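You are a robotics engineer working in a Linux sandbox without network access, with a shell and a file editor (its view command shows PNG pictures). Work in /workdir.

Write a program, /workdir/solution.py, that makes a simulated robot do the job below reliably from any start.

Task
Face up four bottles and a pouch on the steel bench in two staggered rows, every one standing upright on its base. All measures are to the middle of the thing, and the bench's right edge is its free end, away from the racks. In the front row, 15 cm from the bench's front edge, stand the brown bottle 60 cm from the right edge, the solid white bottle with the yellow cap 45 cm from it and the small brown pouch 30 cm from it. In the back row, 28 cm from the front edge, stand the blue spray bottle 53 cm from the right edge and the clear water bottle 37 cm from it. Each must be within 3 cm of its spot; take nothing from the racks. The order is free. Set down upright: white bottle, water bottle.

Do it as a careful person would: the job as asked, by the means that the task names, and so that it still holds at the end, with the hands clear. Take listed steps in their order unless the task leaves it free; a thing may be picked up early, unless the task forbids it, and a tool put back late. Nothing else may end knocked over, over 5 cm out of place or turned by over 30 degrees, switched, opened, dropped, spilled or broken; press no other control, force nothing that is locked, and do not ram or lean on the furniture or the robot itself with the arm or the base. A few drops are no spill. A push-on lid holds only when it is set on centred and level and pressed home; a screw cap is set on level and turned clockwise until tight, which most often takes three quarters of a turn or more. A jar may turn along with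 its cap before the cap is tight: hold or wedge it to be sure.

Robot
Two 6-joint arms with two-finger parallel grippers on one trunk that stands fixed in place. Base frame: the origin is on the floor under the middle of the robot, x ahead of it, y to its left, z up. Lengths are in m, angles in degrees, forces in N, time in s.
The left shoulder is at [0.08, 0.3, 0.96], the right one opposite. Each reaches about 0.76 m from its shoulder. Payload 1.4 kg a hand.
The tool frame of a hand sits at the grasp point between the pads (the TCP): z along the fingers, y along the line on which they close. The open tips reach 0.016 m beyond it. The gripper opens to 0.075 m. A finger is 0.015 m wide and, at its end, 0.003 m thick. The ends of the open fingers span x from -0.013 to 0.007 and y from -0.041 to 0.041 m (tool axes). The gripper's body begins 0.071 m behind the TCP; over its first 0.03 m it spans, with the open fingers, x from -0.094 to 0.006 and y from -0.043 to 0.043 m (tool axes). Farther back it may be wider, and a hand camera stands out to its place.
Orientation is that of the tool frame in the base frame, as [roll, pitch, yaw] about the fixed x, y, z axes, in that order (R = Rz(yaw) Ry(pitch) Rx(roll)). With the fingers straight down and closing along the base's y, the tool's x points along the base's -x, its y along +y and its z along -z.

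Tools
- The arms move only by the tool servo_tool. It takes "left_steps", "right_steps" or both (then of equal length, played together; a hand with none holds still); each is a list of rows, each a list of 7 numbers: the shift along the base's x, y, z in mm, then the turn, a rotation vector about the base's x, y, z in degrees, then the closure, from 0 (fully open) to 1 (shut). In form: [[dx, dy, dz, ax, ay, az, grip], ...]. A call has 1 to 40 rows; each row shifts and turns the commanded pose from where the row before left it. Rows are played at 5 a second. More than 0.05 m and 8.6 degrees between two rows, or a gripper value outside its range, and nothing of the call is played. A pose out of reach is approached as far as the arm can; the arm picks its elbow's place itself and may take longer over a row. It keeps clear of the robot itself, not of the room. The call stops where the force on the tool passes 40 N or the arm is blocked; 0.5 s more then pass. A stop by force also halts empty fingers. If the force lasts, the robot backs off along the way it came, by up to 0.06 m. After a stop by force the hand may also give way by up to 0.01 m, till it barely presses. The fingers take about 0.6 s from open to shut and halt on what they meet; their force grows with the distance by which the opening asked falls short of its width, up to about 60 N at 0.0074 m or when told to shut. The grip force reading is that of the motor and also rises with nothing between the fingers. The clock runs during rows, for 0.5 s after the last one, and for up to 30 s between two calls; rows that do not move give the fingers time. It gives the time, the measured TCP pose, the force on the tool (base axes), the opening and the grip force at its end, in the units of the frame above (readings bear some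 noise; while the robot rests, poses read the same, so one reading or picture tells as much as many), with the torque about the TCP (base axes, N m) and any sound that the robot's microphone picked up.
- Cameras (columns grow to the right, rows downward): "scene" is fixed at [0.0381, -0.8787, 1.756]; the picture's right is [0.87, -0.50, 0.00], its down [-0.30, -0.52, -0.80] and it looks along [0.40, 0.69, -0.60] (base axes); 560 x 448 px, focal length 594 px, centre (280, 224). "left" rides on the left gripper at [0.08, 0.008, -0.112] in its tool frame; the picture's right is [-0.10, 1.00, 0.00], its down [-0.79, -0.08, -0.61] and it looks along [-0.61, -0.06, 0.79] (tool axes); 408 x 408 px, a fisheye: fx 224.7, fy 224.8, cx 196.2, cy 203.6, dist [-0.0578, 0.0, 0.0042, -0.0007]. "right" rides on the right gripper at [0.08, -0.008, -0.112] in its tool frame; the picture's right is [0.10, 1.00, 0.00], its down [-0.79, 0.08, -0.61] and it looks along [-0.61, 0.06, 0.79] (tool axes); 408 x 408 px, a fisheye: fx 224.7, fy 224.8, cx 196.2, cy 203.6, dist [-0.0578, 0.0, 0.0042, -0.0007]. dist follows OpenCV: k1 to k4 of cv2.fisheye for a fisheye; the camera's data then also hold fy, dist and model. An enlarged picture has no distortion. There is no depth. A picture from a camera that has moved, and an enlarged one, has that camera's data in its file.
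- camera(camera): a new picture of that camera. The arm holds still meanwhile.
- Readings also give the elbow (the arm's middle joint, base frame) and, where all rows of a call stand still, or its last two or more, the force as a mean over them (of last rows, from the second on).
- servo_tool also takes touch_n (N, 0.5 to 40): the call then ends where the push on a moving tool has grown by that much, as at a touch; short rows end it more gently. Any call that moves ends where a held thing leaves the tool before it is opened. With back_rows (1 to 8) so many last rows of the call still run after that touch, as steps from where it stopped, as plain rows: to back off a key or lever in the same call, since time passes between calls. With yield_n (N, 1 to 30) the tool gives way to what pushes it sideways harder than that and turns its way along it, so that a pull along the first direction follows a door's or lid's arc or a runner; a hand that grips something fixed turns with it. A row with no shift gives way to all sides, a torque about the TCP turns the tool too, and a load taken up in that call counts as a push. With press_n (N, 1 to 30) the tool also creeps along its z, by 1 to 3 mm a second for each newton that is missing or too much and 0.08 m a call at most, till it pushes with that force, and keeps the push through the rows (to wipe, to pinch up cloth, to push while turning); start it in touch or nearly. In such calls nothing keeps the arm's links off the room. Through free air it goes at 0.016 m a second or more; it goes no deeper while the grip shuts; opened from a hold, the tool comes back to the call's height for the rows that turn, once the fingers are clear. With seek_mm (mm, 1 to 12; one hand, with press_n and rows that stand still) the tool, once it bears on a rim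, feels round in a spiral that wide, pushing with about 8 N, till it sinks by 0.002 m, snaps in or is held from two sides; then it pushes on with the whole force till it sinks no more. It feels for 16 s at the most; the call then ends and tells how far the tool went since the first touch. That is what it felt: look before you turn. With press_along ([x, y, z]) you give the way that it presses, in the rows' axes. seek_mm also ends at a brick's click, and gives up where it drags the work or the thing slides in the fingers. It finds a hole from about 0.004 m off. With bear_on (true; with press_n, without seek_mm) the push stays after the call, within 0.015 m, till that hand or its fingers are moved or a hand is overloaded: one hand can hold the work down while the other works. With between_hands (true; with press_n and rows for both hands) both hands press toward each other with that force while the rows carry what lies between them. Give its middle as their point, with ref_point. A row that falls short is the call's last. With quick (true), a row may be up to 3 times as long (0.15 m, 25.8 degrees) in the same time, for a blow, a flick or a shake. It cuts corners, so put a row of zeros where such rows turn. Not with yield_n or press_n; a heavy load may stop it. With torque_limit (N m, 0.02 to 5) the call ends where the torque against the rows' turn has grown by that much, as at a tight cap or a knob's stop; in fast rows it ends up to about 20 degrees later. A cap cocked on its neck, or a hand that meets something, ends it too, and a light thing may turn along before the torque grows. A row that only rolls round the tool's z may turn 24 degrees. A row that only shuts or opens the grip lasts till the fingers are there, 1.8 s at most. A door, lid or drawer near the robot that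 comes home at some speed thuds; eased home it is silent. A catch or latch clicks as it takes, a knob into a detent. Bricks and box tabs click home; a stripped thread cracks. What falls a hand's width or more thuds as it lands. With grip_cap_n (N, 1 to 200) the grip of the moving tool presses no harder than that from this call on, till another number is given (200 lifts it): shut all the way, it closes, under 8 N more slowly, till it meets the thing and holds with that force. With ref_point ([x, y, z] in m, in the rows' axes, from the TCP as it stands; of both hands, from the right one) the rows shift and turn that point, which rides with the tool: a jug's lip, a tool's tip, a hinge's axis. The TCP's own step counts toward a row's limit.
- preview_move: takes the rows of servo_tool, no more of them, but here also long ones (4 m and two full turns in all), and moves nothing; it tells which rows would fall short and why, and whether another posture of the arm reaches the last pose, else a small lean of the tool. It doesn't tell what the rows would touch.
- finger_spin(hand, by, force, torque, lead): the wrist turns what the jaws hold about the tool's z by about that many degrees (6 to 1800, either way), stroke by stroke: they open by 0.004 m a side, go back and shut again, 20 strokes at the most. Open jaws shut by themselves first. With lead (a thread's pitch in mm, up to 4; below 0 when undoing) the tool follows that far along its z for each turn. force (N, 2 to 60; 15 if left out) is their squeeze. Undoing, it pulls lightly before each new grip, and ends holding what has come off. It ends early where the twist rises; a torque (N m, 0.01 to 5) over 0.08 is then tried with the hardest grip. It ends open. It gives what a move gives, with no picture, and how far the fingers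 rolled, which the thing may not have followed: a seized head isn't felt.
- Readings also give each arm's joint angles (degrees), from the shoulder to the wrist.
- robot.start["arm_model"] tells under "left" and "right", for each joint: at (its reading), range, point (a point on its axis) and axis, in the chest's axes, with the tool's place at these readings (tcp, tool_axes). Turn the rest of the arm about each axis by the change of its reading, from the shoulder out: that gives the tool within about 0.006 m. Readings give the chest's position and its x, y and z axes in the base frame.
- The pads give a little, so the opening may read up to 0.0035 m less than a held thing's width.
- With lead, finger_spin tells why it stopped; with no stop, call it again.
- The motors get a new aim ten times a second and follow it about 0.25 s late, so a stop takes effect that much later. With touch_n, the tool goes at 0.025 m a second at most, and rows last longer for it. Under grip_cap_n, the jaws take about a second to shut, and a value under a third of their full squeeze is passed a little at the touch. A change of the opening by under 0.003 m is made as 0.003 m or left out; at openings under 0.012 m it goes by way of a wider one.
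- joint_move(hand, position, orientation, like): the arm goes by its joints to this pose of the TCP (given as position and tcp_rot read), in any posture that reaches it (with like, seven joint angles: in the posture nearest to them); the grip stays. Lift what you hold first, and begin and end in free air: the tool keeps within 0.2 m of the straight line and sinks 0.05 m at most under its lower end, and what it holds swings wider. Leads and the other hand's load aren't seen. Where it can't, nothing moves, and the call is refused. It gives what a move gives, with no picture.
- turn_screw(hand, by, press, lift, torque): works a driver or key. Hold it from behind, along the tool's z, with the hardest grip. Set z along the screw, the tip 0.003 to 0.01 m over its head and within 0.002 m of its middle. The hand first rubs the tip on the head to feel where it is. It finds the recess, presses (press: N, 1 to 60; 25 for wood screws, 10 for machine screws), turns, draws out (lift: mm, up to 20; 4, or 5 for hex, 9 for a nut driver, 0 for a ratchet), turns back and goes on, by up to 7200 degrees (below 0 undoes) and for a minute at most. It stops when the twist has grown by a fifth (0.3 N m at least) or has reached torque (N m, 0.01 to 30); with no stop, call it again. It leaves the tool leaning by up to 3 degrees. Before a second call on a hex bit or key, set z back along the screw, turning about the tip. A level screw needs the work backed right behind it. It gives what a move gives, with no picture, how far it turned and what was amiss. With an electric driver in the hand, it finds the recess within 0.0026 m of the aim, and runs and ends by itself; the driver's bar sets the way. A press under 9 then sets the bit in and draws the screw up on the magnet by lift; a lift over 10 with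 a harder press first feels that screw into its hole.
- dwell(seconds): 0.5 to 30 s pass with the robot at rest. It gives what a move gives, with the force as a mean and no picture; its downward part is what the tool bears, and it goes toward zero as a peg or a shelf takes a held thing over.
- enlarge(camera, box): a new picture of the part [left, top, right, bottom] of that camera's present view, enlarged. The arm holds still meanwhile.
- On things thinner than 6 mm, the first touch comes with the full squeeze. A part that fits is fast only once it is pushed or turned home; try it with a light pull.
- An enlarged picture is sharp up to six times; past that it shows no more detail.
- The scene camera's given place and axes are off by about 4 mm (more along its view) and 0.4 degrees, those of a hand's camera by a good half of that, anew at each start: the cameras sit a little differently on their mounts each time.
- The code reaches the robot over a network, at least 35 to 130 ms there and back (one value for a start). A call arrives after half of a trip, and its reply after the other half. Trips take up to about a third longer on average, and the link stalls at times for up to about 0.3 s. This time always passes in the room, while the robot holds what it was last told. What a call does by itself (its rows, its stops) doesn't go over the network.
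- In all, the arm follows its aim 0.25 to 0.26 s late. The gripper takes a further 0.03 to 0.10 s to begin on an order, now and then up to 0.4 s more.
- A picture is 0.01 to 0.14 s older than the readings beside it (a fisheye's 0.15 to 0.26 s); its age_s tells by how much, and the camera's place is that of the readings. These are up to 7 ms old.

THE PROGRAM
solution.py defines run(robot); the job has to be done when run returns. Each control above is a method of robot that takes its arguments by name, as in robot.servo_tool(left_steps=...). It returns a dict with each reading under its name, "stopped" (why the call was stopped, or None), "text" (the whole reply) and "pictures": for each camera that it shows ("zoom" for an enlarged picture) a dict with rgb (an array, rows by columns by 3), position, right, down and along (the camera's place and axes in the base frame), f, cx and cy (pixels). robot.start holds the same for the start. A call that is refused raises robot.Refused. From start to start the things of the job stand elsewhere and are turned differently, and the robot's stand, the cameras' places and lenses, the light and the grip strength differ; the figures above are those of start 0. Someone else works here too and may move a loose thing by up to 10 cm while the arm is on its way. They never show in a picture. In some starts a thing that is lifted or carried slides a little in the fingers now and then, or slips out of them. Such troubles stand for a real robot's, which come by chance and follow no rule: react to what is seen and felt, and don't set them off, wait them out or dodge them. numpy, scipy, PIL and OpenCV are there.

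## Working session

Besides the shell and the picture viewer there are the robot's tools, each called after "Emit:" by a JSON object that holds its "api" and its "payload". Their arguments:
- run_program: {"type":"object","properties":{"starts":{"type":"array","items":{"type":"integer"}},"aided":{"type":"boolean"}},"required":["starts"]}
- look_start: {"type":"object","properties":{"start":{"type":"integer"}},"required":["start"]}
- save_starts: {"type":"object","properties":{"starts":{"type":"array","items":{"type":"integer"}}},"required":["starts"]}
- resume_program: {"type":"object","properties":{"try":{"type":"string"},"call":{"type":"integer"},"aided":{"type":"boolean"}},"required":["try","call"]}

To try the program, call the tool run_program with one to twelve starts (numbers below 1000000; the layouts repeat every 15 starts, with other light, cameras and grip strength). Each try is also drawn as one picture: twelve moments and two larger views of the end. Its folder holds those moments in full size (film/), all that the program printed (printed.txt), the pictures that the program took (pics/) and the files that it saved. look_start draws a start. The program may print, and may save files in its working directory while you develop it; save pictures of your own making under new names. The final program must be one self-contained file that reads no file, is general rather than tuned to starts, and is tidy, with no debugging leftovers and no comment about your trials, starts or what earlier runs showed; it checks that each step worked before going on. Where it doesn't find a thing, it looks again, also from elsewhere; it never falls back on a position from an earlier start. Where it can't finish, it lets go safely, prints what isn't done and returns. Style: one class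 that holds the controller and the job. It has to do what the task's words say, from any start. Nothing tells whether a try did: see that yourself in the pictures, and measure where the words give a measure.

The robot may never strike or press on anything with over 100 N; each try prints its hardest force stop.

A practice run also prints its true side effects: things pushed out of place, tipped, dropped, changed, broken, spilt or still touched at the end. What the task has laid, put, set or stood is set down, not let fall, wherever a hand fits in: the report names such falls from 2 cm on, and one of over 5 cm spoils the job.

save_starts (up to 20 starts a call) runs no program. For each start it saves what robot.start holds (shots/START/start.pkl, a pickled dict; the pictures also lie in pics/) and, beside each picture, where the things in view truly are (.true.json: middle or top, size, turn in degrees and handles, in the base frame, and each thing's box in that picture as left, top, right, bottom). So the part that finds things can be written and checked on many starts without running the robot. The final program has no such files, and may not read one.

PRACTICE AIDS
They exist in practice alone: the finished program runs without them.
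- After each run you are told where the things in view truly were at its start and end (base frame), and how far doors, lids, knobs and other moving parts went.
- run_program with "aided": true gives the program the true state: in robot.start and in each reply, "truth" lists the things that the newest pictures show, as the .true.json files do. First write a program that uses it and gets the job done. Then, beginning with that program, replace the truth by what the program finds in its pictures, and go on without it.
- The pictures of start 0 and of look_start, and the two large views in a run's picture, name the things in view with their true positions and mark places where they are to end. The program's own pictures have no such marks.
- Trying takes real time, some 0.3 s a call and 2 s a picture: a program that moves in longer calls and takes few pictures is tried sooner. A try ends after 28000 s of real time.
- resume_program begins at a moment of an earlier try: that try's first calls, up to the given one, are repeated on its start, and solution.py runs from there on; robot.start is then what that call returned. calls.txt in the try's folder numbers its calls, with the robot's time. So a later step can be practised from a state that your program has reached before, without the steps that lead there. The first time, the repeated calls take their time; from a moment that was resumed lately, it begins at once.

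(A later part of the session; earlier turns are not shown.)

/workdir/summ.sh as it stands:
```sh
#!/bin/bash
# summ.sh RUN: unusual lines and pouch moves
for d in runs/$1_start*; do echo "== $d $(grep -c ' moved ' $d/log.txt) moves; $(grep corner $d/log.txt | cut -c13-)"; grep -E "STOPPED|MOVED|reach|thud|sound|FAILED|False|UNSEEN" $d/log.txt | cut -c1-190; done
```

Emit:
{"api": "run_program", "payload": {"starts": [47,49,52,53,54,55,56,57,58,59,60,61], "aided": true}}

```text
start 47: the program ran to its end; ended at 250 s after 127 calls; force stops 0; side effects: none; picture: runs/021_start47/film.png
truly, at the start (base frame, m): pine disinfectant bottle middle [0.705, 0.137, 0.992], turned -90.0 degrees; bench front strip top [0.49, 0.315, 0.9], turned -90.0 degrees; fabric whitener bottle middle [0.705, -0.003, 0.998], turned -90.0 degrees; glass cleaner spray bottle middle [0.663, 0.263, 1.02], turned 0.0 degrees; water bottle middle [0.68, -0.178, 1.006], turned -75.0 degrees; small wool wash pouch middle [0.506, -0.17, 1.007], turned 0.0 degrees; spray trigger middle [0.63, 0.263, 1.1], turned to -0.0 degrees (shut 0.0, open 20.0); left cupboard door middle [0.397, 0.261, 0.499], turned to 0.0 degrees (shut 0.0, open 100.0); right cupboard door middle [0.397, -0.131, 0.499], turned to 0.0 degrees (shut 0.0, open 100.0)
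truly, at the end (base frame, m): pine disinfectant bottle middle [0.496, 0.218, 0.992], turned -91.0 degrees; bench front strip top [0.49, 0.315, 0.9], turned -90.0 degrees; fabric whitener bottle middle [0.501, 0.064, 0.998], turned -91.0 degrees; glass cleaner spray bottle middle [0.632, 0.144, 1.02], turned 6.0 degrees; stock bench top [0.879, 0.315, 0.9], turned -90.0 degrees; water bottle middle [0.634, -0.021, 1.006], turned -59.0 degrees; small wool wash pouch middle [0.517, -0.069, 1.007]; cream cap middle [0.496, 0.218, 1.079], turned -91.0 degrees; yellow cap middle [0.501, 0.064, 1.089], turned -91.0 degrees; spray trigger middle [0.598, 0.14, 1.1], turned to -0.0 degrees (shut 0.0, open 20.0)
truly, parts that move: spray trigger turns from 0 (shut) to 20 (open) degrees: -0 at the start, -0 to -0 on the way, -0 at the end; left cupboard door turns from 0 (shut) to 100 (open) degrees: 0 at the start, 0 to 0 on the way, 0 at the end; right cupboard door turns from 0 (shut) to 100 (open) degrees: 0 at the start, 0 to 0 on the way, 0 at the end; price checker switch turns from 8 (shut) to -8 (open) degrees: -8 at the start, -8 to -8 on the way, -8 at the end; printer power switch turns from 8 (shut) to -8 (open) degrees: 8 at the start, 8 to 8 on the way, 8 at the end; green print key slides from 0 (shut) to 4 (open) mm: -0 at the start, -0 to -0 on the way, -0 at the end; printer lid turns from 0 (shut) to 100 (open) degrees: -0 at the start, -0 to -0 on the way, -0 at the end; kitchen scale tare button slides from 0 (shut) to 2 (open) mm: -0 at the start, -0 to -0 on the way, -0 at the end
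Done: the brown bottle stands 0.8 cm from its spot.
Done: the white bottle stands 0.6 cm from its spot.
Done: the pouch stands 1.2 cm from its spot.
Done: the spray bottle stands 0.4 cm from its spot.
Done: the water bottle stands 1.1 cm from its spot.
true misses {'brown': [-14.0, -7.0], 'white': [-9.0, -11.0], 'pouch': [7.0, 6.0], 'spray': [-8.0, -11.0], 'water': [-6.0, -16.0]}

start 49: the program ran to its end; ended at 263 s after 127 calls; force stops 0; side effects: none; picture: runs/021_start49/film.png
truly, at the start (base frame, m): pine disinfectant bottle middle [0.705, 0.02, 0.992], turned -90.0 degrees; bench front strip top [0.49, 0.215, 0.9], turned -90.0 degrees; fabric whitener bottle middle [0.705, -0.12, 0.998], turned -90.0 degrees; glass cleaner spray bottle middle [0.678, 0.19, 1.02], turned 0.0 degrees; stock bench top [0.879, 0.215, 0.9], turned -90.0 degrees; water bottle middle [0.68, -0.293, 1.006], turned -96.0 degrees; small wool wash pouch middle [0.551, -0.282, 1.007], turned 0.0 degrees; right cupboard door middle [0.397, -0.231, 0.499], turned to 0.0 degrees (shut 0.0, open 100.0); top bench drawer middle [0.54, 0.607, 0.744], slid to 0.0 (shut 0.0, open 0.4); spray trigger middle [0.645, 0.19, 1.1], turned to -0.0 degrees (shut 0.0, open 20.0); left cupboard door middle [0.397, 0.161, 0.499], turned to 0.0 degrees (shut 0.0, open 100.0); lid middle [0.68, -0.293, 1.11], turned -96.0 degrees
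truly, at the end (base frame, m): pine disinfectant bottle middle [0.507, 0.129, 0.992], turned -89.0 degrees; bench front strip top [0.49, 0.215, 0.9], turned -90.0 degrees; fabric whitener bottle middle [0.514, -0.017, 0.998], turned -88.0 degrees; glass cleaner spray bottle middle [0.638, 0.059, 1.02], turned 1.0 degrees; stock bench top [0.879, 0.215, 0.9], turned -90.0 degrees; water bottle middle [0.645, -0.111, 1.006], turned -81.0 degrees; small wool wash pouch middle [0.508, -0.18, 1.007]; cream cap middle [0.507, 0.129, 1.079], turned -89.0 degrees; yellow cap middle [0.514, -0.017, 1.089], turned -88.0 degrees; spray trigger middle [0.604, 0.058, 1.1], turned to -0.0 degrees (shut 0.0, open 20.0); lid middle [0.645, -0.111, 1.11], turned -81.0 degrees
truly, parts that move: right cupboard door turns from 0 (shut) to 100 (open) degrees: 0 at the start, 0 to 0 on the way, 0 at the end; top bench drawer slides from 0 (shut) to 400 (open) mm: 0 at the start, 0 to 0 on the way, 0 at the end; spray trigger turns from 0 (shut) to 20 (open) degrees: -0 at the start, -0 to -0 on the way, -0 at the end; left cupboard door turns from 0 (shut) to 100 (open) degrees: 0 at the start, 0 to 0 on the way, 0 at the end; printer power switch turns from 8 (shut) to -8 (open) degrees: 8 at the start, 8 to 8 on the way, 8 at the end; price checker switch turns from 8 (shut) to -8 (open) degrees: -8 at the start, -8 to -8 on the way, -8 at the end; green print key slides from 0 (shut) to 4 (open) mm: -0 at the start, -0 to -0 on the way, -0 at the end; kitchen scale tare button slides from 0 (shut) to 2 (open) mm: -0 at the start, -0 to -0 on the way, -0 at the end
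Done: the brown bottle stands 0.2 cm from its spot.
Done: the white bottle stands 0.8 cm from its spot.
Done: the pouch stands 0.4 cm from its spot.
Done: the spray bottle stands 0.1 cm from its spot.
Done: the water bottle stands 0.8 cm from its spot.
true misses {'brown': [-3.0, 4.0], 'white': [4.0, 8.0], 'pouch': [-2.0, -5.0], 'spray': [-2.0, 4.0], 'water': [5.0, -6.0]}

start 52: the program ran to its end; ended at 298 s after 157 calls; force stops 0; side effects: none; picture: runs/021_start52/film.png
truly, at the start (base frame, m): pine disinfectant bottle middle [0.655, 0.052, 0.992], turned -90.0 degrees; bench front strip top [0.44, 0.265, 0.9], turned -90.0 degrees; fabric whitener bottle middle [0.655, -0.088, 0.998], turned -90.0 degrees; glass cleaner spray bottle middle [0.605, 0.252, 1.02], turned 0.0 degrees; water bottle middle [0.634, -0.227, 1.006], turned 34.0 degrees; small wool wash pouch middle [0.456, -0.245, 1.007], turned 0.0 degrees; spray trigger middle [0.572, 0.252, 1.1], turned to -0.0 degrees (shut 0.0, open 20.0); cream cap middle [0.655, 0.052, 1.079], turned -90.0 degrees
truly, at the end (base frame, m): pine disinfectant bottle middle [0.453, 0.167, 0.992], turned -90.0 degrees; bench front strip top [0.44, 0.265, 0.9], turned -90.0 degrees; fabric whitener bottle middle [0.458, 0.02, 0.998], turned -90.0 degrees; glass cleaner spray bottle middle [0.594, 0.111, 1.02], turned -55.0 degrees; stock bench top [0.828, 0.265, 0.9], turned -90.0 degrees; water bottle middle [0.586, -0.061, 1.006], turned 49.0 degrees; small wool wash pouch middle [0.464, -0.133, 1.007]; cream cap middle [0.453, 0.167, 1.079], turned -90.0 degrees; yellow cap middle [0.458, 0.02, 1.089], turned -90.0 degrees; spray trigger middle [0.574, 0.139, 1.1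], turned to -0.0 degrees (shut 0.0, open 20.0); lid middle [0.586, -0.061, 1.11], turned 49.0 degrees
truly, parts that move: spray trigger turns from 0 (shut) to 20 (open) degrees: -0 at the start, -0 to -0 on the way, -0 at the end; printer power switch turns from 8 (shut) to -8 (open) degrees: 8 at the start, 8 to 8 on the way, 8 at the end; green print key slides from 0 (shut) to 4 (open) mm: -0 at the start, -0 to -0 on the way, -0 at the end; kitchen scale tare button slides from 0 (shut) to 2 (open) mm: -0 at the start, -0 to -0 on the way, -0 at the end; printer lid turns from 0 (shut) to 100 (open) degrees: -0 at the start, -0 to -0 on the way, -0 at the end
Done: the brown bottle stands 0.8 cm from its spot.
Done: the white bottle stands 0.2 cm from its spot.
Done: the pouch stands 1.1 cm from its spot.
Done: the spray bottle stands 1.1 cm from its spot.
Done: the water bottle stands 0.5 cm from its spot.
true misses {'brown': [-7.0, -8.0], 'white': [-2.0, -5.0], 'pouch': [4.0, -8.0], 'spray': [4.0, 6.0], 'water': [-4.0, -6.0]}

start 53: the program ran to its end; ended at 258 s after 127 calls; force stops 0; side effects: none; picture: runs/021_start53/film.png
truly, at the start (base frame, m): pine disinfectant bottle middle [0.655, 0.089, 0.992], turned -90.0 degrees; bench front strip top [0.44, 0.265, 0.9], turned -90.0 degrees; fabric whitener bottle middle [0.655, -0.051, 0.998], turned -90.0 degrees; glass cleaner spray bottle middle [0.615, 0.225, 1.02], turned 0.0 degrees; stock bench top [0.828, 0.265, 0.9], turned -90.0 degrees; water bottle middle [0.625, -0.221, 1.006], turned 67.0 degrees; small wool wash pouch middle [0.469, -0.224, 1.007], turned 0.0 degrees; spray trigger middle [0.582, 0.225, 1.1], turned to -0.0 degrees (shut 0.0, open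 20.0); cream cap middle [0.655, 0.089, 1.079], turned -90.0 degrees
truly, at the end (base frame, m): pine disinfectant bottle middle [0.452, 0.168, 0.992], turned -90.0 degrees; bench front strip top [0.44, 0.265, 0.9], turned -90.0 degrees; fabric whitener bottle middle [0.454, 0.025, 0.998], turned -90.0 degrees; glass cleaner spray bottle middle [0.596, 0.104, 1.02], turned -42.0 degrees; stock bench top [0.828, 0.265, 0.9], turned -90.0 degrees; water bottle middle [0.583, -0.055, 1.006], turned 82.0 degrees; small wool wash pouch middle [0.458, -0.133, 1.007]; cream cap middle [0.452, 0.168, 1.079], turned -90.0 degrees; yellow cap middle [0.454, 0.025, 1.089], turned -90.0 degrees; spray trigger middle [0.571, 0.127, 1.1], turned to -0.0 degrees (shut 0.0, open 20.0); lid middle [0.583, -0.055, 1.11], turned 82.0 degrees
truly, parts that move: spray trigger turns from 0 (shut) to 20 (open) degrees: -0 at the start, -0 to -0 on the way, -0 at the end; printer power switch turns from 8 (shut) to -8 (open) degrees: 8 at the start, 8 to 8 on the way, 8 at the end; kitchen scale tare button slides from 0 (shut) to 2 (open) mm: -0 at the start, -0 to -0 on the way, -0 at the end; green print key slides from 0 (shut) to 4 (open) mm: -0 at the start, -0 to -0 on the way, -0 at the end; printer lid turns from 0 (shut) to 100 (open) degrees: -0 at the start, -0 to -0 on the way, -0 at the end; price checker switch turns from 8 (shut) to -8 (open) degrees: -8 at the start, -8 to -8 on the way, -8 at the end
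Done: the brown bottle stands 0.3 cm from its spot.
Done: the white bottle stands 0.5 cm from its spot.
Done: the pouch stands 0.3 cm from its spot.
Done: the spray bottle stands 1.1 cm from its spot.
Done: the water bottle stands 0.6 cm from its spot.
true misses {'brown': [-8.0, -7.0], 'white': [-6.0, -0.0], 'pouch': [-2.0, -8.0], 'spray': [6.0, -1.0], 'water': [-7.0, -0.0]}

start 54: the program ran to its end; ended at 250 s after 127 calls; force stops 0; side effects: none; picture: runs/021_start54/film.png
truly, at the start (base frame, m): pine disinfectant bottle middle [0.705, -0.046, 0.992], turned -90.0 degrees; bench front strip top [0.49, 0.165, 0.9], turned -90.0 degrees; fabric whitener bottle middle [0.705, -0.186, 0.998], turned -90.0 degrees; glass cleaner spray bottle middle [0.664, 0.134, 1.02], turned 0.0 degrees; stock bench top [0.879, 0.165, 0.9], turned -90.0 degrees; water bottle middle [0.665, -0.349, 1.006], turned 107.0 degrees; small wool wash pouch middle [0.508, -0.35, 1.007], turned 0.0 degrees; top bench drawer middle [0.54, 0.557, 0.744], slid to 0.0 (shut 0.0, open 0.4); right cupboard door middle [0.397, -0.281, 0.499], turned to 0.0 degrees (shut 0.0, open 100.0); microfibre cloth middle [0.492, 0.663, 0.903], its own corners [[0.381, 0.778, 0.903], [0.376, 0.56, 0.904], [0.596, 0.553, 0.903], [0.601, 0.771, 0.904]], 100% lying open; spray trigger middle [0.631, 0.134, 1.1], turned to -0.0 degrees (shut 0.0, open 20.0); lid middle [0.665, -0.349, 1.11], turned 107.0 degrees; left cupboard door middle [0.397, 0.111, 0.499], turned to 0.0 degrees (shut 0.0, open 100.0)
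truly, at the end (base frame, m): pine disinfectant bottle middle [0.5, 0.07, 0.992], turned -91.0 degrees; bench front strip top [0.49, 0.165, 0.9], turned -90.0 degrees; fabric whitener bottle middle [0.502, -0.082, 0.998], turned -90.0 degrees; glass cleaner spray bottle middle [0.637, 0.012, 1.02], turned -1.0 degrees; stock bench top [0.879, 0.165, 0.9], turned -90.0 degrees; water bottle middle [0.642, -0.159, 1.006], turned 121.0 degrees; small wool wash pouch middle [0.5, -0.225, 1.007]; cream cap middle [0.5, 0.07, 1.079], turned -91.0 degrees; yellow cap middle [0.502, -0.082, 1.089], turned -90.0 degrees; lid middle [0.642, -0.159, 1.11], turned 121.0 degrees
truly, parts that move: top bench drawer slides from 0 (shut) to 400 (open) mm: 0 at the start, 0 to 0 on the way, 0 at the end; right cupboard door turns from 0 (shut) to 100 (open) degrees: 0 at the start, 0 to 0 on the way, 0 at the end; spray trigger turns from 0 (shut) to 20 (open) degrees: -0 at the start, -0 to -0 on the way, -0 at the end; left cupboard door turns from 0 (shut) to 100 (open) degrees: 0 at the start, 0 to 0 on the way, 0 at the end; printer power switch turns from 8 (shut) to -8 (open) degrees: 8 at the start, 8 to 8 on the way, 8 at the end; kitchen scale tare button slides from 0 (shut) to 2 (open) mm: -0 at the start, -0 to -0 on the way, -0 at the end; green print key slides from 0 (shut) to 4 (open) mm: -0 at the start, -0 to -0 on the way, -0 at the end; printer lid turns from 0 (shut) to 100 (open) degrees: -0 at the start, -0 to -0 on the way, -0 at the end
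Done: the brown bottle stands 0.8 cm from its spot.
Done: the white bottle stands 0.8 cm from its spot.
Done: the pouch stands 0.7 cm from its spot.
Done: the spray bottle stands 0.3 cm from its spot.
Done: the water bottle stands 0.8 cm from its spot.
true misses {'brown': [-10.0, -5.0], 'white': [-8.0, -7.0], 'pouch': [-10.0, -0.0], 'spray': [-3.0, 7.0], 'water': [2.0, -4.0]}

start 55: the program ran to its end; ended at 392 s after 200 calls; force stops 0; side effects: spray tipped; picture: runs/021_start55/film.png
truly, at the start (base frame, m): pine disinfectant bottle middle [0.705, 0.039, 0.992], turned -90.0 degrees; bench front strip top [0.49, 0.215, 0.9], turned -90.0 degrees; fabric whitener bottle middle [0.705, -0.101, 0.998], turned -90.0 degrees; glass cleaner spray bottle middle [0.67, 0.169, 1.02], turned 0.0 degrees; stock bench top [0.879, 0.215, 0.9], turned -90.0 degrees; water bottle middle [0.668, -0.284, 1.006], turned -1.0 degrees; small wool wash pouch middle [0.52, -0.277, 1.007], turned 0.0 degrees; right cupboard door middle [0.397, -0.231, 0.499], turned to 0.0 degrees (shut 0.0, open 100.0); top bench drawer middle [0.54, 0.607, 0.744], slid to 0.0 (shut 0.0, open 0.4); spray trigger middle [0.637, 0.169, 1.1], turned to -0.0 degrees (shut 0.0, open 20.0); left cupboard door middle [0.397, 0.161, 0.499], turned to 0.0 degrees (shut 0.0, open 100.0); lid middle [0.668, -0.284, 1.11], turned -1.0 degrees
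truly, at the end (base frame, m): pine disinfectant bottle middle [0.498, 0.117, 0.992], turned -89.0 degrees; bench front strip top [0.49, 0.215, 0.9], turned -90.0 degrees; fabric whitener bottle middle [0.497, -0.032, 0.998], turned -90.0 degrees; glass cleaner spray bottle middle [0.771, 0.125, 0.922], turned -66.0 degrees; stock bench top [0.879, 0.215, 0.9], turned -90.0 degrees; water bottle middle [0.633, -0.111, 1.006], turned 14.0 degrees; small wool wash pouch middle [0.502, -0.177, 1.007]; cream cap middle [0.498, 0.117, 1.079], turned -89.0 degrees; yellow cap middle [0.497, -0.032, 1.089], turned -90.0 degrees; lid middle [0.633, -0.111, 1.11], turned 14.0 degrees
truly, parts that move: right cupboard door turns from 0 (shut) to 100 (open) degrees: 0 at the start, 0 to 0 on the way, 0 at the end; top bench drawer slides from 0 (shut) to 400 (open) mm: 0 at the start, 0 to 0 on the way, 0 at the end; spray trigger turns from 0 (shut) to 20 (open) degrees: -0 at the start, -0 to -0 on the way, -0 at the end; left cupboard door turns from 0 (shut) to 100 (open) degrees: 0 at the start, 0 to 0 on the way, 0 at the end; printer power switch turns from 8 (shut) to -8 (open) degrees: 8 at the start, 8 to 8 on the way, 8 at the end; green print key slides from 0 (shut) to 4 (open) mm: -0 at the start, -0 to -0 on the way, -0 at the end; printer lid turns from 0 (shut) to 100 (open) degrees: -0 at the start, -0 to -0 on the way, -0 at the end; kitchen scale tare button slides from 0 (shut) to 2 (open) mm: -0 at the start, -0 to -0 on the way, -0 at the end
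Done: the brown bottle stands 0.5 cm from its spot.
Done: the white bottle stands 0.6 cm from its spot.
Done: the pouch stands 0.2 cm from its spot.
Not done: the spray bottle is not seen standing on the bench.
Done: the water bottle stands 0.6 cm from its spot.
true misses {'brown': [-12.0, -8.0], 'white': [-13.0, -7.0], 'pouch': [-8.0, -2.0], 'spray': [131.0, 70.0], 'water': [-7.0, -6.0]}

start 56: the program ran to its end; ended at 295 s after 157 calls; force stops 0; side effects: none; picture: runs/021_start56/film.png
truly, at the start (base frame, m): pine disinfectant bottle middle [0.687, 0.02, 0.992], turned -90.0 degrees; bench front strip top [0.49, 0.215, 0.9], turned -90.0 degrees; fabric whitener bottle middle [0.687, -0.12, 0.998], turned -90.0 degrees; glass cleaner spray bottle middle [0.655, 0.199, 1.02], turned 0.0 degrees; stock bench top [0.879, 0.215, 0.9], turned -90.0 degrees; water bottle middle [0.68, -0.267, 1.006], turned 57.0 degrees; small wool wash pouch middle [0.553, -0.272, 1.007], turned 0.0 degrees; spray trigger middle [0.622, 0.199, 1.1], turned to -0.0 degrees (shut 0.0, open 20.0); right cupboard door middle [0.397, -0.231, 0.499], turned to 0.0 degrees (shut 0.0, open 100.0); top bench drawer middle [0.54, 0.607, 0.744], slid to 0.0 (shut 0.0, open 0.4); left cupboard door middle [0.397, 0.161, 0.499], turned to 0.0 degrees (shut 0.0, open 100.0); lid middle [0.68, -0.267, 1.11], turned 57.0 degrees
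truly, at the end (base frame, m): pine disinfectant bottle middle [0.503, 0.127, 0.992], turned -91.0 degrees; bench front strip top [0.49, 0.215, 0.9], turned -90.0 degrees; fabric whitener bottle middle [0.507, -0.027, 0.998], turned -90.0 degrees; glass cleaner spray bottle middle [0.64, 0.063, 1.02], turned 10.0 degrees; stock bench top [0.879, 0.215, 0.9], turned -90.0 degrees; water bottle middle [0.647, -0.105, 1.006], turned 72.0 degrees; small wool wash pouch middle [0.521, -0.177, 1.007]; cream cap middle [0.503, 0.127, 1.079], turned -91.0 degrees; yellow cap middle [0.507, -0.027, 1.089], turned -90.0 degrees; spray trigger middle [0.607, 0.056, 1.1], turned to -0.0 degrees (shut 0.0, open 20.0); lid middle [0.647, -0.105, 1.11], turned 72.0 degrees
truly, parts that move: spray trigger turns from 0 (shut) to 20 (open) degrees: -0 at the start, -0 to -0 on the way, -0 at the end; right cupboard door turns from 0 (shut) to 100 (open) degrees: 0 at the start, 0 to 0 on the way, 0 at the end; top bench drawer slides from 0 (shut) to 400 (open) mm: 0 at the start, 0 to 0 on the way, 0 at the end; left cupboard door turns from 0 (shut) to 100 (open) degrees: 0 at the start, 0 to 0 on the way, 0 at the end; printer power switch turns from 8 (shut) to -8 (open) degrees: 8 at the start, 8 to 8 on the way, 8 at the end; green print key slides from 0 (shut) to 4 (open) mm: -0 at the start, -0 to -0 on the way, -0 at the end; printer lid turns from 0 (shut) to 100 (open) degrees: -0 at the start, -0 to -0 on the way, -0 at the end; kitchen scale tare button slides from 0 (shut) to 2 (open) mm: -0 at the start, -0 to -0 on the way, -0 at the end
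Done: the brown bottle stands 0.5 cm from its spot.
Done: the white bottle stands 0.4 cm from its spot.
Done: the pouch stands 1.0 cm from its spot.
Done: the spray bottle stands 0.4 cm from its spot.
Done: the water bottle stands 0.7 cm from its spot.
true misses {'brown': [-7.0, 2.0], 'white': [-3.0, -2.0], 'pouch': [11.0, -2.0], 'spray': [0.0, 8.0], 'water': [7.0, 0.0]}

start 57: the program ran to its end; ended at 246 s after 127 calls; force stops 0; side effects: none; picture: runs/021_start57/film.png
truly, at the start (base frame, m): pine disinfectant bottle middle [0.705, -0.016, 0.992], turned -90.0 degrees; bench front strip top [0.49, 0.165, 0.9], turned -90.0 degrees; fabric whitener bottle middle [0.705, -0.156, 0.998], turned -90.0 degrees; glass cleaner spray bottle middle [0.665, 0.111, 1.02], turned 0.0 degrees; stock bench top [0.879, 0.165, 0.9], turned -90.0 degrees; water bottle middle [0.671, -0.334, 1.006], turned 179.0 degrees; small wool wash pouch middle [0.525, -0.316, 1.007], turned 0.0 degrees; top bench drawer middle [0.54, 0.557, 0.744], slid to 0.0 (shut 0.0, open 0.4); right cupboard door middle [0.397, -0.281, 0.499], turned to 0.0 degrees (shut 0.0, open 100.0); microfibre cloth middle [0.492, 0.663, 0.903], its own corners [[0.381, 0.778, 0.903], [0.376, 0.56, 0.904], [0.596, 0.553, 0.903], [0.601, 0.771, 0.904]], 100% lying open; lid middle [0.671, -0.334, 1.11], turned 179.0 degrees; spray trigger middle [0.632, 0.111, 1.1], turned to -0.0 degrees (shut 0.0, open 20.0); left cupboard door middle [0.397, 0.111, 0.499], turned to 0.0 degrees (shut 0.0, open 100.0)
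truly, at the end (base frame, m): pine disinfectant bottle middle [0.506, 0.082, 0.992], turned -90.0 degrees; bench front strip top [0.49, 0.165, 0.9], turned -90.0 degrees; fabric whitener bottle middle [0.498, -0.074, 0.998], turned -90.0 degrees; glass cleaner spray bottle middle [0.629, 0.008, 1.02], turned -14.0 degrees; stock bench top [0.879, 0.165, 0.9], turned -90.0 degrees; water bottle middle [0.632, -0.152, 1.006], turned -166.0 degrees; small wool wash pouch middle [0.504, -0.236, 1.007]; yellow cap middle [0.498, -0.074, 1.089], turned -90.0 degrees; cream cap middle [0.506, 0.082, 1.079], turned -90.0 degrees; lid middle [0.632, -0.152, 1.11], turned -166.0 degrees
truly, parts that move: top bench drawer slides from 0 (shut) to 400 (open) mm: 0 at the start, 0 to 0 on the way, 0 at the end; right cupboard door turns from 0 (shut) to 100 (open) degrees: 0 at the start, 0 to 0 on the way, 0 at the end; spray trigger turns from 0 (shut) to 20 (open) degrees: -0 at the start, -0 to -0 on the way, -0 at the end; left cupboard door turns from 0 (shut) to 100 (open) degrees: 0 at the start, 0 to 0 on the way, 0 at the end; kitchen scale tare button slides from 0 (shut) to 2 (open) mm: -0 at the start, -0 to -0 on the way, -0 at the end; printer power switch turns from 8 (shut) to -8 (open) degrees: 8 at the start, 8 to 8 on the way, 8 at the end; green print key slides from 0 (shut) to 4 (open) mm: -0 at the start, -0 to -0 on the way, -0 at the end; printer lid turns from 0 (shut) to 100 (open) degrees: -0 at the start, -0 to -0 on the way, -0 at the end
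Done: the brown bottle stands 0.5 cm from its spot.
Done: the white bottle stands 0.5 cm from its spot.
Done: the pouch stands 1.1 cm from its spot.
Done: the spray bottle stands 0.3 cm from its spot.
Done: the water bottle stands 0.2 cm from its spot.
true misses {'brown': [-4.0, 7.0], 'white': [-12.0, 1.0], 'pouch': [-6.0, -11.0], 'spray': [-11.0, 3.0], 'water': [-8.0, 3.0]}

start 58: the program ran to its end; ended at 304 s after 157 calls; force stops 0; side effects: none; picture: runs/021_start58/film.png
truly, at the start (base frame, m): pine disinfectant bottle middle [0.705, 0.106, 0.992], turned -90.0 degrees; bench front strip top [0.49, 0.315, 0.9], turned -90.0 degrees; fabric whitener bottle middle [0.705, -0.034, 0.998], turned -90.0 degrees; glass cleaner spray bottle middle [0.665, 0.266, 1.02], turned 0.0 degrees; stock bench top [0.879, 0.315, 0.9], turned -90.0 degrees; water bottle middle [0.662, -0.191, 1.006], turned -28.0 degrees; small wool wash pouch middle [0.507, -0.203, 1.007], turned 0.0 degrees; spray trigger middle [0.632, 0.266, 1.1], turned to -0.0 degrees (shut 0.0, open 20.0); left cupboard door middle [0.397, 0.261, 0.499], turned to 0.0 degrees (shut 0.0, open 100.0); right cupboard door middle [0.397, -0.131, 0.499], turned to 0.0 degrees (shut 0.0, open 100.0); lid middle [0.662, -0.191, 1.11], turned -29.0 degrees
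truly, at the end (base frame, m): pine disinfectant bottle middle [0.499, 0.218, 0.992], turned -89.0 degrees; bench front strip top [0.49, 0.315, 0.9], turned -90.0 degrees; fabric whitener bottle middle [0.514, 0.064, 0.998], turned -88.0 degrees; glass cleaner spray bottle middle [0.634, 0.147, 1.02], turned 14.0 degrees; stock bench top [0.879, 0.315, 0.9], turned -90.0 degrees; water bottle middle [0.643, -0.01, 1.006], turned 0.0 degrees; small wool wash pouch middle [0.509, -0.081, 1.007]; cream cap middle [0.499, 0.218, 1.079], turned -89.0 degrees; yellow cap middle [0.514, 0.064, 1.089], turned -88.0 degrees; spray trigger middle [0.601, 0.139, 1.1], turned to -0.0 degrees (shut 0.0, open 20.0)
truly, parts that move: spray trigger turns from 0 (shut) to 20 (open) degrees: -0 at the start, -0 to -0 on the way, -0 at the end; left cupboard door turns from 0 (shut) to 100 (open) degrees: 0 at the start, 0 to 0 on the way, 0 at the end; right cupboard door turns from 0 (shut) to 100 (open) degrees: 0 at the start, 0 to 0 on the way, 0 at the end; kitchen scale tare button slides from 0 (shut) to 2 (open) mm: -0 at the start, -0 to -0 on the way, -0 at the end; printer power switch turns from 8 (shut) to -8 (open) degrees: 8 at the start, 8 to 8 on the way, 8 at the end; printer lid turns from 0 (shut) to 100 (open) degrees: -0 at the start, -0 to -0 on the way, -0 at the end
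Done: the brown bottle stands 1.0 cm from its spot.
Done: the white bottle stands 1.2 cm from its spot.
Done: the pouch stands 1.0 cm from its spot.
Done: the spray bottle stands 0.8 cm from its spot.
Done: the water bottle stands 0.6 cm from its spot.
true misses {'brown': [-11.0, -7.0], 'white': [4.0, -11.0], 'pouch': [-1.0, -6.0], 'spray': [-6.0, -8.0], 'water': [3.0, -5.0]}

start 59: the program ran to its end; ended at 277 s after 142 calls; force stops 0; side effects: none; picture: runs/021_start59/film.png
truly, at the start (base frame, m): pine disinfectant bottle middle [0.705, 0.004, 0.992], turned -90.0 degrees; bench front strip top [0.49, 0.215, 0.9], turned -90.0 degrees; fabric whitener bottle middle [0.705, -0.136, 0.998], turned -90.0 degrees; glass cleaner spray bottle middle [0.671, 0.171, 1.02], turned 0.0 degrees; stock bench top [0.879, 0.215, 0.9], turned -90.0 degrees; water bottle middle [0.69, -0.308, 1.006], turned -77.0 degrees; small wool wash pouch middle [0.552, -0.315, 1.007], turned 0.0 degrees; right cupboard door middle [0.397, -0.231, 0.499], turned to 0.0 degrees (shut 0.0, open 100.0); top bench drawer middle [0.54, 0.607, 0.744], slid to 0.0 (shut 0.0, open 0.4); spray trigger middle [0.638, 0.171, 1.1], turned to -0.0 degrees (shut 0.0, open 20.0); left cupboard door middle [0.397, 0.161, 0.499], turned to 0.0 degrees (shut 0.0, open 100.0); lid middle [0.69, -0.308, 1.11], turned -77.0 degrees
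truly, at the end (base frame, m): pine disinfectant bottle middle [0.494, 0.111, 0.992], turned -89.0 degrees; bench front strip top [0.49, 0.215, 0.9], turned -90.0 degrees; fabric whitener bottle middle [0.502, -0.033, 0.998], turned -90.0 degrees; glass cleaner spray bottle middle [0.629, 0.049, 1.02], turned 0.0 degrees; stock bench top [0.879, 0.215, 0.9], turned -90.0 degrees; water bottle middle [0.631, -0.108, 1.006], turned -47.0 degrees; small wool wash pouch middle [0.517, -0.173, 1.007]; cream cap middle [0.494, 0.111, 1.079], turned -89.0 degrees; yellow cap middle [0.502, -0.033, 1.089], turned -90.0 degrees; lid middle [0.631, -0.108, 1.11], turned -47.0 degrees; spray trigger middle [0.595, 0.049, 1.1], turned to -0.0 degrees (shut 0.0, open 20.0)
truly, parts that move: right cupboard door turns from 0 (shut) to 100 (open) degrees: 0 at the start, 0 to 0 on the way, 0 at the end; top bench drawer slides from 0 (shut) to 400 (open) mm: 0 at the start, 0 to 0 on the way, 0 at the end; spray trigger turns from 0 (shut) to 20 (open) degrees: -0 at the start, -0 to -0 on the way, -0 at the end; left cupboard door turns from 0 (shut) to 100 (open) degrees: 0 at the start, 0 to 0 on the way, 0 at the end; printer power switch turns from 8 (shut) to -8 (open) degrees: 8 at the start, 8 to 8 on the way, 8 at the end; green print key slides from 0 (shut) to 4 (open) mm: -0 at the start, -0 to -0 on the way, -0 at the end; printer lid turns from 0 (shut) to 100 (open) degrees: -0 at the start, -0 to -0 on the way, -0 at the end; kitchen scale tare button slides from 0 (shut) to 2 (open) mm: -0 at the start, -0 to -0 on the way, -0 at the end
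Done: the brown bottle stands 1.1 cm from its spot.
Done: the white bottle stands 0.5 cm from its spot.
Done: the pouch stands 0.5 cm from its spot.
Done: the spray bottle stands 0.5 cm from its spot.
Done: the water bottle stands 0.7 cm from its spot.
true misses {'brown': [-16.0, -14.0], 'white': [-8.0, -8.0], 'pouch': [7.0, 2.0], 'spray': [-11.0, -6.0], 'water': [-9.0, -3.0]}

start 60: the program ran to its end; ended at 251 s after 127 calls; force stops 0; side effects: none; picture: runs/021_start60/film.png
truly, at the start (base frame, m): pine disinfectant bottle middle [0.705, 0.12, 0.992], turned -90.0 degrees; bench front strip top [0.49, 0.315, 0.9], turned -90.0 degrees; fabric whitener bottle middle [0.705, -0.02, 0.998], turned -90.0 degrees; glass cleaner spray bottle middle [0.665, 0.28, 1.02], turned 0.0 degrees; water bottle middle [0.699, -0.179, 1.006], turned -86.0 degrees; small wool wash pouch middle [0.52, -0.191, 1.007], turned 0.0 degrees; spray trigger middle [0.632, 0.28, 1.1], turned to -0.0 degrees (shut 0.0, open 20.0); left cupboard door middle [0.397, 0.261, 0.499], turned to 0.0 degrees (shut 0.0, open 100.0); right cupboard door middle [0.397, -0.131, 0.499], turned to 0.0 degrees (shut 0.0, open 100.0)
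truly, at the end (base frame, m): pine disinfectant bottle middle [0.496, 0.216, 0.992], turned -88.0 degrees; bench front strip top [0.49, 0.315, 0.9], turned -90.0 degrees; fabric whitener bottle middle [0.507, 0.066, 0.998], turned -89.0 degrees; glass cleaner spray bottle middle [0.636, 0.148, 1.02], turned -4.0 degrees; stock bench top [0.879, 0.315, 0.9], turned -90.0 degrees; water bottle middle [0.644, -0.016, 1.006], turned -71.0 degrees; small wool wash pouch middle [0.513, -0.072, 1.007]; cream cap middle [0.496, 0.216, 1.079], turned -88.0 degrees; yellow cap middle [0.507, 0.066, 1.089], turned -89.0 degrees; spray trigger middle [0.602, 0.15, 1.1], turned to -0.0 degrees (shut 0.0, open 20.0)
truly, parts that move: spray trigger turns from 0 (shut) to 20 (open) degrees: -0 at the start, -0 to -0 on the way, -0 at the end; left cupboard door turns from 0 (shut) to 100 (open) degrees: 0 at the start, 0 to 0 on the way, 0 at the end; right cupboard door turns from 0 (shut) to 100 (open) degrees: 0 at the start, 0 to 0 on the way, 0 at the end; printer power switch turns from 8 (shut) to -8 (open) degrees: 8 at the start, 8 to 8 on the way, 8 at the end; green print key slides from 0 (shut) to 4 (open) mm: -0 at the start, -0 to -0 on the way, -0 at the end; kitchen scale tare button slides from 0 (shut) to 2 (open) mm: -0 at the start, -0 to -0 on the way, -0 at the end; printer lid turns from 0 (shut) to 100 (open) degrees: -0 at the start, -0 to -0 on the way, -0 at the end
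Done: the brown bottle stands 1.1 cm from its spot.
Done: the white bottle stands 0.6 cm from its spot.
Done: the pouch stands 0.4 cm from its spot.
Done: the spray bottle stands 0.2 cm from its spot.
Done: the water bottle stands 1.0 cm from its spot.
true misses {'brown': [-14.0, -9.0], 'white': [-3.0, -9.0], 'pouch': [3.0, 3.0], 'spray': [-4.0, -7.0], 'water': [4.0, -11.0]}

start 61: the program ran to its end; ended at 273 s after 142 calls; force stops 0; side effects: none; picture: runs/021_start61/film.png
truly, at the start (base frame, m): pine disinfectant bottle middle [0.639, -0.03, 0.992], turned -90.0 degrees; bench front strip top [0.44, 0.165, 0.9], turned -90.0 degrees; fabric whitener bottle middle [0.639, -0.17, 0.998], turned -90.0 degrees; glass cleaner spray bottle middle [0.608, 0.126, 1.02], turned 0.0 degrees; stock bench top [0.828, 0.165, 0.9], turned -90.0 degrees; water bottle middle [0.637, -0.324, 1.006], turned 162.0 degrees; small wool wash pouch middle [0.499, -0.333, 1.007], turned 0.0 degrees; spray trigger middle [0.575, 0.126, 1.1], turned to -0.0 degrees (shut 0.0, open 20.0); microfibre cloth middle [0.442, 0.663, 0.903], its own corners [[0.331, 0.778, 0.903], [0.326, 0.56, 0.904], [0.546, 0.553, 0.903], [0.551, 0.771, 0.904]], 100% lying open; lid middle [0.637, -0.324, 1.11], turned 162.0 degrees; top bench drawer middle [0.49, 0.557, 0.744], slid to 0.0 (shut 0.0, open 0.4)
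truly, at the end (base frame, m): pine disinfectant bottle middle [0.455, 0.079, 0.992], turned -90.0 degrees; bench front strip top [0.44, 0.165, 0.9], turned -90.0 degrees; fabric whitener bottle middle [0.459, -0.076, 0.998], turned -91.0 degrees; glass cleaner spray bottle middle [0.587, -0.002, 1.02], turned -4.0 degrees; stock bench top [0.828, 0.165, 0.9], turned -90.0 degrees; water bottle middle [0.594, -0.158, 1.006], turned 163.0 degrees; small wool wash pouch middle [0.472, -0.221, 1.007]; yellow cap middle [0.459, -0.076, 1.089], turned -91.0 degrees; cream cap middle [0.455, 0.079, 1.079], turned -90.0 degrees; lid middle [0.594, -0.158, 1.11], turned 163.0 degrees; spray trigger middle [0.553, 0.0, 1.1], turned to -0.0 degrees (shut 0.0, open 20.0)
truly, parts that move: spray trigger turns from 0 (shut) to 20 (open) degrees: -0 at the start, -0 to -0 on the way, -0 at the end; top bench drawer slides from 0 (shut) to 400 (open) mm: 0 at the start, 0 to 0 on the way, 0 at the end; kitchen scale tare button slides from 0 (shut) to 2 (open) mm: -0 at the start, -0 to -0 on the way, -0 at the end; printer power switch turns from 8 (shut) to -8 (open) degrees: 8 at the start, 8 to 8 on the way, 8 at the end; green print key slides from 0 (shut) to 4 (open) mm: -0 at the start, -0 to -0 on the way, -0 at the end; price checker switch turns from 8 (shut) to -8 (open) degrees: -8 at the start, -8 to -8 on the way, -8 at the end; printer lid turns from 0 (shut) to 100 (open) degrees: -0 at the start, -0 to -0 on the way, -0 at the end
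Done: the brown bottle stands 0.9 cm from its spot.
Done: the white bottle stands 0.5 cm from its spot.
Done: the pouch stands 1.5 cm from its spot.
Done: the spray bottle stands 0.5 cm from its spot.
Done: the water bottle stands 0.7 cm from its spot.
true misses {'brown': [-5.0, 4.0], 'white': [-1.0, -1.0], 'pouch': [12.0, 4.0], 'spray': [-3.0, -7.0], 'water': [4.0, -3.0]}
```

```bash
cd /workdir && cp -r src bak/src_021 && ./summ.sh 021; grep -v "  see" runs/021_start55/log.txt | cut -c1-220 | head -60
```

```text
== runs/021_start47 7 moves; corner [ 0.362 -0.382  0.247] [ 0.36  -0.375  0.   ] scene [-0.1 -0.1 -0.2  2.5 -0.5 -0.7]
== runs/021_start49 7 moves; corner [ 0.356 -0.473 -0.266] [ 0.36  -0.475  0.   ] scene [ 0.  -0.5 -0.1  1.7 -2.1  0.7]
== runs/021_start52 9 moves; corner [ 0.31  -0.431 -0.12 ] [ 0.31  -0.425  0.   ] scene [ 0.1 -0.3 -0.   0.5  1.6  0.4]
== runs/021_start53 7 moves; corner [ 0.311 -0.434  0.395] [ 0.31  -0.425  0.   ] scene [-0.1 -0.2  0.   0.6  0.4  3.5]
== runs/021_start54 7 moves; corner [ 0.359 -0.52   0.572] [ 0.36  -0.525  0.   ] scene [-0.1 -0.   0.1  0.5 -0.4  0.3]
== runs/021_start55 9 moves; corner [ 0.352 -0.484 -0.233] [ 0.36  -0.475  0.   ] scene [ 0.2 -0.4 -0.   2.  -1.8 -0.4]
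270.5 r 928 grasp spray bottle left [  0.639   0.027   1.123 -16.68    8.   ] False gap 0.0 err [ 0. -3.  2.] pushed [11.  6.  2.] 6
277.6 r 996 moved spray bottle False off [137.  80.] 93 -66.0
277.6 r1009   see bro 2.6(3,-5) whi 2.3(2,-7) pou 1.8(1,-6,4) spr 0.0(-132,-98,8) wat 0.7(6,-10) l[2,-2,0,-1,-1,-2] r[-2,0,-1,-9,-7,6] UNSEEN {'spray bottle'}
286.9 r1128   see bro 1.8(3,-5) whi 2.0(3,-7) pou 1.0(3,-1,7) spr 0.0(-132,-98,8) wat 0.8(8,-11) l[2,0,0,2,4,-4] r[-1,1,-1,-10,-6,8] UNSEEN {'spray bottle'}
296.6 r1191   see bro 2.4(3,-5) whi 2.4(2,-8) pou 1.5(2,-8,3) spr 0.0(-132,-98,8) wat 0.7(5,-8) l[2,-3,-1,1,3,-4] r[-1,0,-1,-10,-8,8] UNSEEN {'spray bottle'}
305.6 r1246   see bro 2.3(4,-4) whi 2.0(3,-6) pou 1.3(4,-6,4) spr 0.0(-132,-98,8) wat 1.0(4,-7) l[2,-2,0,0,0,0] r[-2,1,-1,-5,-4,9] UNSEEN {'spray bottle'}
314.7 r1300   see bro 2.7(3,-5) whi 2.5(2,-6) pou 1.7(2,-5,4) spr 0.0(-132,-98,8) wat 0.5(5,-9) l[1,-3,0,0,-4,0] r[-2,0,-1,-7,-3,9] UNSEEN {'spray bottle'}
326.4 r1373   see bro 1.7(3,-5) whi 2.3(2,-6) pou 1.7(0,-6,3) spr 0.0(-132,-98,8) wat 0.8(5,-9) l[1,-2,1,1,-3,2] r[-2,1,-1,-10,-5,12] UNSEEN {'spray bottle'}
345.5 r1445   see bro 2.4(3,-6) whi 2.3(2,-7) pou 1.9(1,-6,3) spr 0.0(-132,-98,8) wat 0.7(6,-9) l[2,-3,0,-1,3,-4] r[-2,1,-2,-12,-4,12] UNSEEN {'spray bottle'}
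354.7 r1460   see bro 2.1(3,-6) whi 2.0(2,-6) pou 1.2(-3,-2,6) spr 0.0(-132,-98,8) wat 0.7(7,-10) l[1,0,0,2,6,-5] r[-2,1,-2,-14,-1,10] UNSEEN {'spray bottle'}
364.5 r1474   see bro 2.5(3,-6) whi 2.4(2,-7) pou 1.3(-9,10,1) spr 0.0(-132,-98,8) wat 0.6(5,-8) l[1,-3,0,2,3,-3] r[-1,0,-1,-9,-7,8] UNSEEN {'spray bottle'}
373.6 r1488   see bro 2.5(4,-6) whi 2.1(3,-7) pou 1.2(-1,-8,7) spr 0.0(-132,-98,8) wat 1.0(5,-9) l[1,-2,-1,1,4,0] r[-2,1,-1,-4,-4,9] UNSEEN {'spray bottle'}
383.1 r1501   see bro 2.6(3,-6) whi 2.5(3,-7) pou 1.7(3,-6,4) spr 0.0(-132,-98,8) wat 1.0(5,-8) l[1,-3,0,-1,-4,-1] r[-2,0,-1,-5,-4,9] UNSEEN {'spray bottle'}
== runs/021_start56 9 moves; corner [ 0.354 -0.474  0.087] [ 0.36  -0.475  0.   ] scene [-0.  -0.3 -0.   1.4 -1.2  2.7]
156.8 r 449 STOPPED stopped in row 16 (right hand): the held thing left the tool; the commanded pose is now the measured one
156.8 r 449 carry [ 0.503 -0.023  1.088 10.     8.   ] False gap 0.0 err [ 67. -38.  93.] thing [110. -58.   0.] 0
162.7 r 490 moved white bottle False off [110. -58.] 0 -91.0
263.8 r 840 STOPPED stopped in row 6 (right hand): the held thing left the tool; the commanded pose is now the measured one
263.8 r 840 carry [ 0.495 -0.174  1.1    1.779 24.   ] False gap 0.0 err [ -18. -203.   69.] thing [ -12. -204.    0.] None
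268.8 r 850 moved pouch False off [ -20. -205.] None -2
== runs/021_start57 7 moves; corner [ 0.352 -0.527 -0.485] [ 0.36  -0.525  0.   ] scene [-0.2 -0.2  0.   2.5 -1.4  1.3]
== runs/021_start58 9 moves; corner [ 0.368 -0.384  0.851] [ 0.36  -0.375  0.   ] scene [ 0.1  0.2  0.1 -0.3 -1.6  1.1]
185.2 r 490 STOPPED stopped in row 7 (right hand): the held thing left the tool; the commanded pose is now the measured one
185.2 r 490 carry [ 0.479 -0.282  1.1   -4.57  24.   ] False gap 0.0 err [27. 77. 72.] thing [25. 82.  0.] None
191.2 r 500 moved pouch False off [16. 84.] None -6
211.6 r 556 STOPPED stopped in row 11 (right hand): the held thing left the tool; the commanded pose is now the measured one
211.6 r 556 carry [ 0.479 -0.282  1.1   -4.065 24.   ] False gap 0.0 err [11. 18. 82.] thing [ 4. 63.  0.] None
216.9 r 569 moved pouch False off [-2. 60.] None 1
== runs/021_start59 8 moves; corner [ 0.366 -0.477  0.724] [ 0.36  -0.475  0.   ] scene [-0.1  0.  -0.1  0.6 -1.5 -0.1]
== runs/021_start60 7 moves; corner [ 0.361 -0.38   1.056] [ 0.36  -0.375  0.   ] scene [ 0.1  0.1 -0.1  1.5 -0.3  0.2]
== runs/021_start61 8 moves; corner [ 0.311 -0.533  0.932] [ 0.31  -0.525  0.   ] scene [-0.3 -0.3 -0.1  1.5 -1.1 -0.2]
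 28.4 r 101 corner [ 0.352 -0.484 -0.233] [ 0.36  -0.475  0.   ] scene [ 0.2 -0.4 -0.   2.  -1.8 -0.4]
 38.9 r 150 plan [('white', [0.15, 0.45]), ('brown', [0.15, 0.6]), ('pouch', [0.12, 0.1]), ('water', [0.28, 0.37]), ('pouch', [0.15, 0.3]), ('spray', [0.28, 0.53])]
 62.1 r 184 grasp white bottle right [ 0.711 -0.11   1.088 10.     0.   ] True gap 0.0281 err [ 1. -1. -2.] pushed [0. 1. 1.] 0
 68.8 r 201 carry [ 0.504 -0.035  1.088 10.     0.   ] True gap 0.0281 err [-1. -1. -2.] thing [-7.  6.  1.] 1
 75.9 r 212 moved white bottle True off [-7.  3.] 0 -90.0
 93.6 r 257 grasp brown bottle left [  0.713   0.031   1.077 -10.      0.   ] True gap 0.0289 err [ 1.  2. -0.] pushed [0. 0. 1.] 0
100.5 r 275 carry [  0.505   0.115   1.077 -10.      0.   ] True gap 0.0289 err [-1.  1. -1.] thing [-11.   9.   1.] 1
107.8 r 286 moved brown bottle True off [-12.   9.] 0 -90.0
123.1 r 323 grasp pouch right [ 0.508 -0.279  1.1   -4.132 24.   ] True gap 0.0019 err [2. 1. 1.] pushed [-4.  1. -1.] None
128.2 r 343 carry [ 0.465 -0.384  1.1   -4.132 24.   ] True gap 0.0015 err [ 2.  0. -3.] thing [9. 2. 0.] None
134.5 r 363 moved pouch True off [3. 9.] None -11
151.2 r 402 grasp water bottle right [ 0.672 -0.294  1.105  0.    16.   ] True gap 0.0296 err [ 0.  1. -2.] pushed [ 0. -2.  1.] 1
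157.6 r 417 carry [ 0.634 -0.115  1.105 15.    16.   ] True gap 0.0296 err [ 1.  1. -1.] thing [-1.  4.  1.] 0
164.9 r 429 moved water bottle True off [-1.  4.] 0 14.0
180.1 r 468 grasp pouch right [ 0.466 -0.378  1.1   -1.332 24.   ] True gap 0.0019 err [ 1. -0.  2.] pushed [-1. -1.  0.] None
186.6 r 492 carry [ 0.496 -0.185  1.1   -1.332 24.   ] True gap 0.0019 err [0. 2. 2.] thing [ 5.  7. -1.] None
193.3 r 509 moved pouch True off [-2.  8.] None -11
210.3 r 548 grasp spray bottle left [  0.682   0.167   1.123 -45.635   8.   ] True gap 0.0229 err [1. 1. 3.] pushed [ 9. -6.  1.] 0
215.8 r 560 carry [  0.634   0.045   1.123 -60.635   8.   ] True gap 0.0229 err [ 2. -1.  4.] thing [-2. -9.  1.] 1
223.5 r 570 moved spray bottle True off [-0. -9.] 0 -59.0
223.5 r 585 plan [('brown', [0.12, 0.67]), ('spray', [0.28, 0.53]), ('brown', [0.15, 0.6])]
242.7 r 615 grasp brown bottle left [  0.497   0.119   1.077 -30.     16.   ] True gap 0.0285 err [ 3. -1.  4.] pushed [0. 0. 1.] 0
247.4 r 654 carry [  0.475   0.185   1.077 -30.     16.   ] True gap 0.0285 err [ 2. -2.  4.] thing [-3.  5.  1.] 1
253.0 r 709 moved brown bottle True off [-2.  5.] 0 -89.0
270.5 r 928 grasp spray bottle left [  0.639   0.027   1.123 -16.68    8.   ] False gap 0.0 err [ 0. -3.  2.] pushed [11.  6.  2.] 6
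277.6 r 996 moved spray bottle False off [137.  80.] 93 -66.0
323.9 r1351 plan [('brown', [0.15, 0.6])]
334.9 r1418 grasp brown bottle left [  0.476   0.185   1.077 -30.      8.   ] True gap 0.0285 err [ 2. -0.  6.] pushed [ 0. -1.  1.] 0
339.5 r1432 carry [  0.505   0.115   1.077 -30.      8.   ] True gap 0.0289 err [-0.  0.  5.] thing [-7.  2.  1.] 0
345.5 r1437 moved brown bottle True off [-7.  2.] 0 -89.0
392.0 r1508 plan []
```

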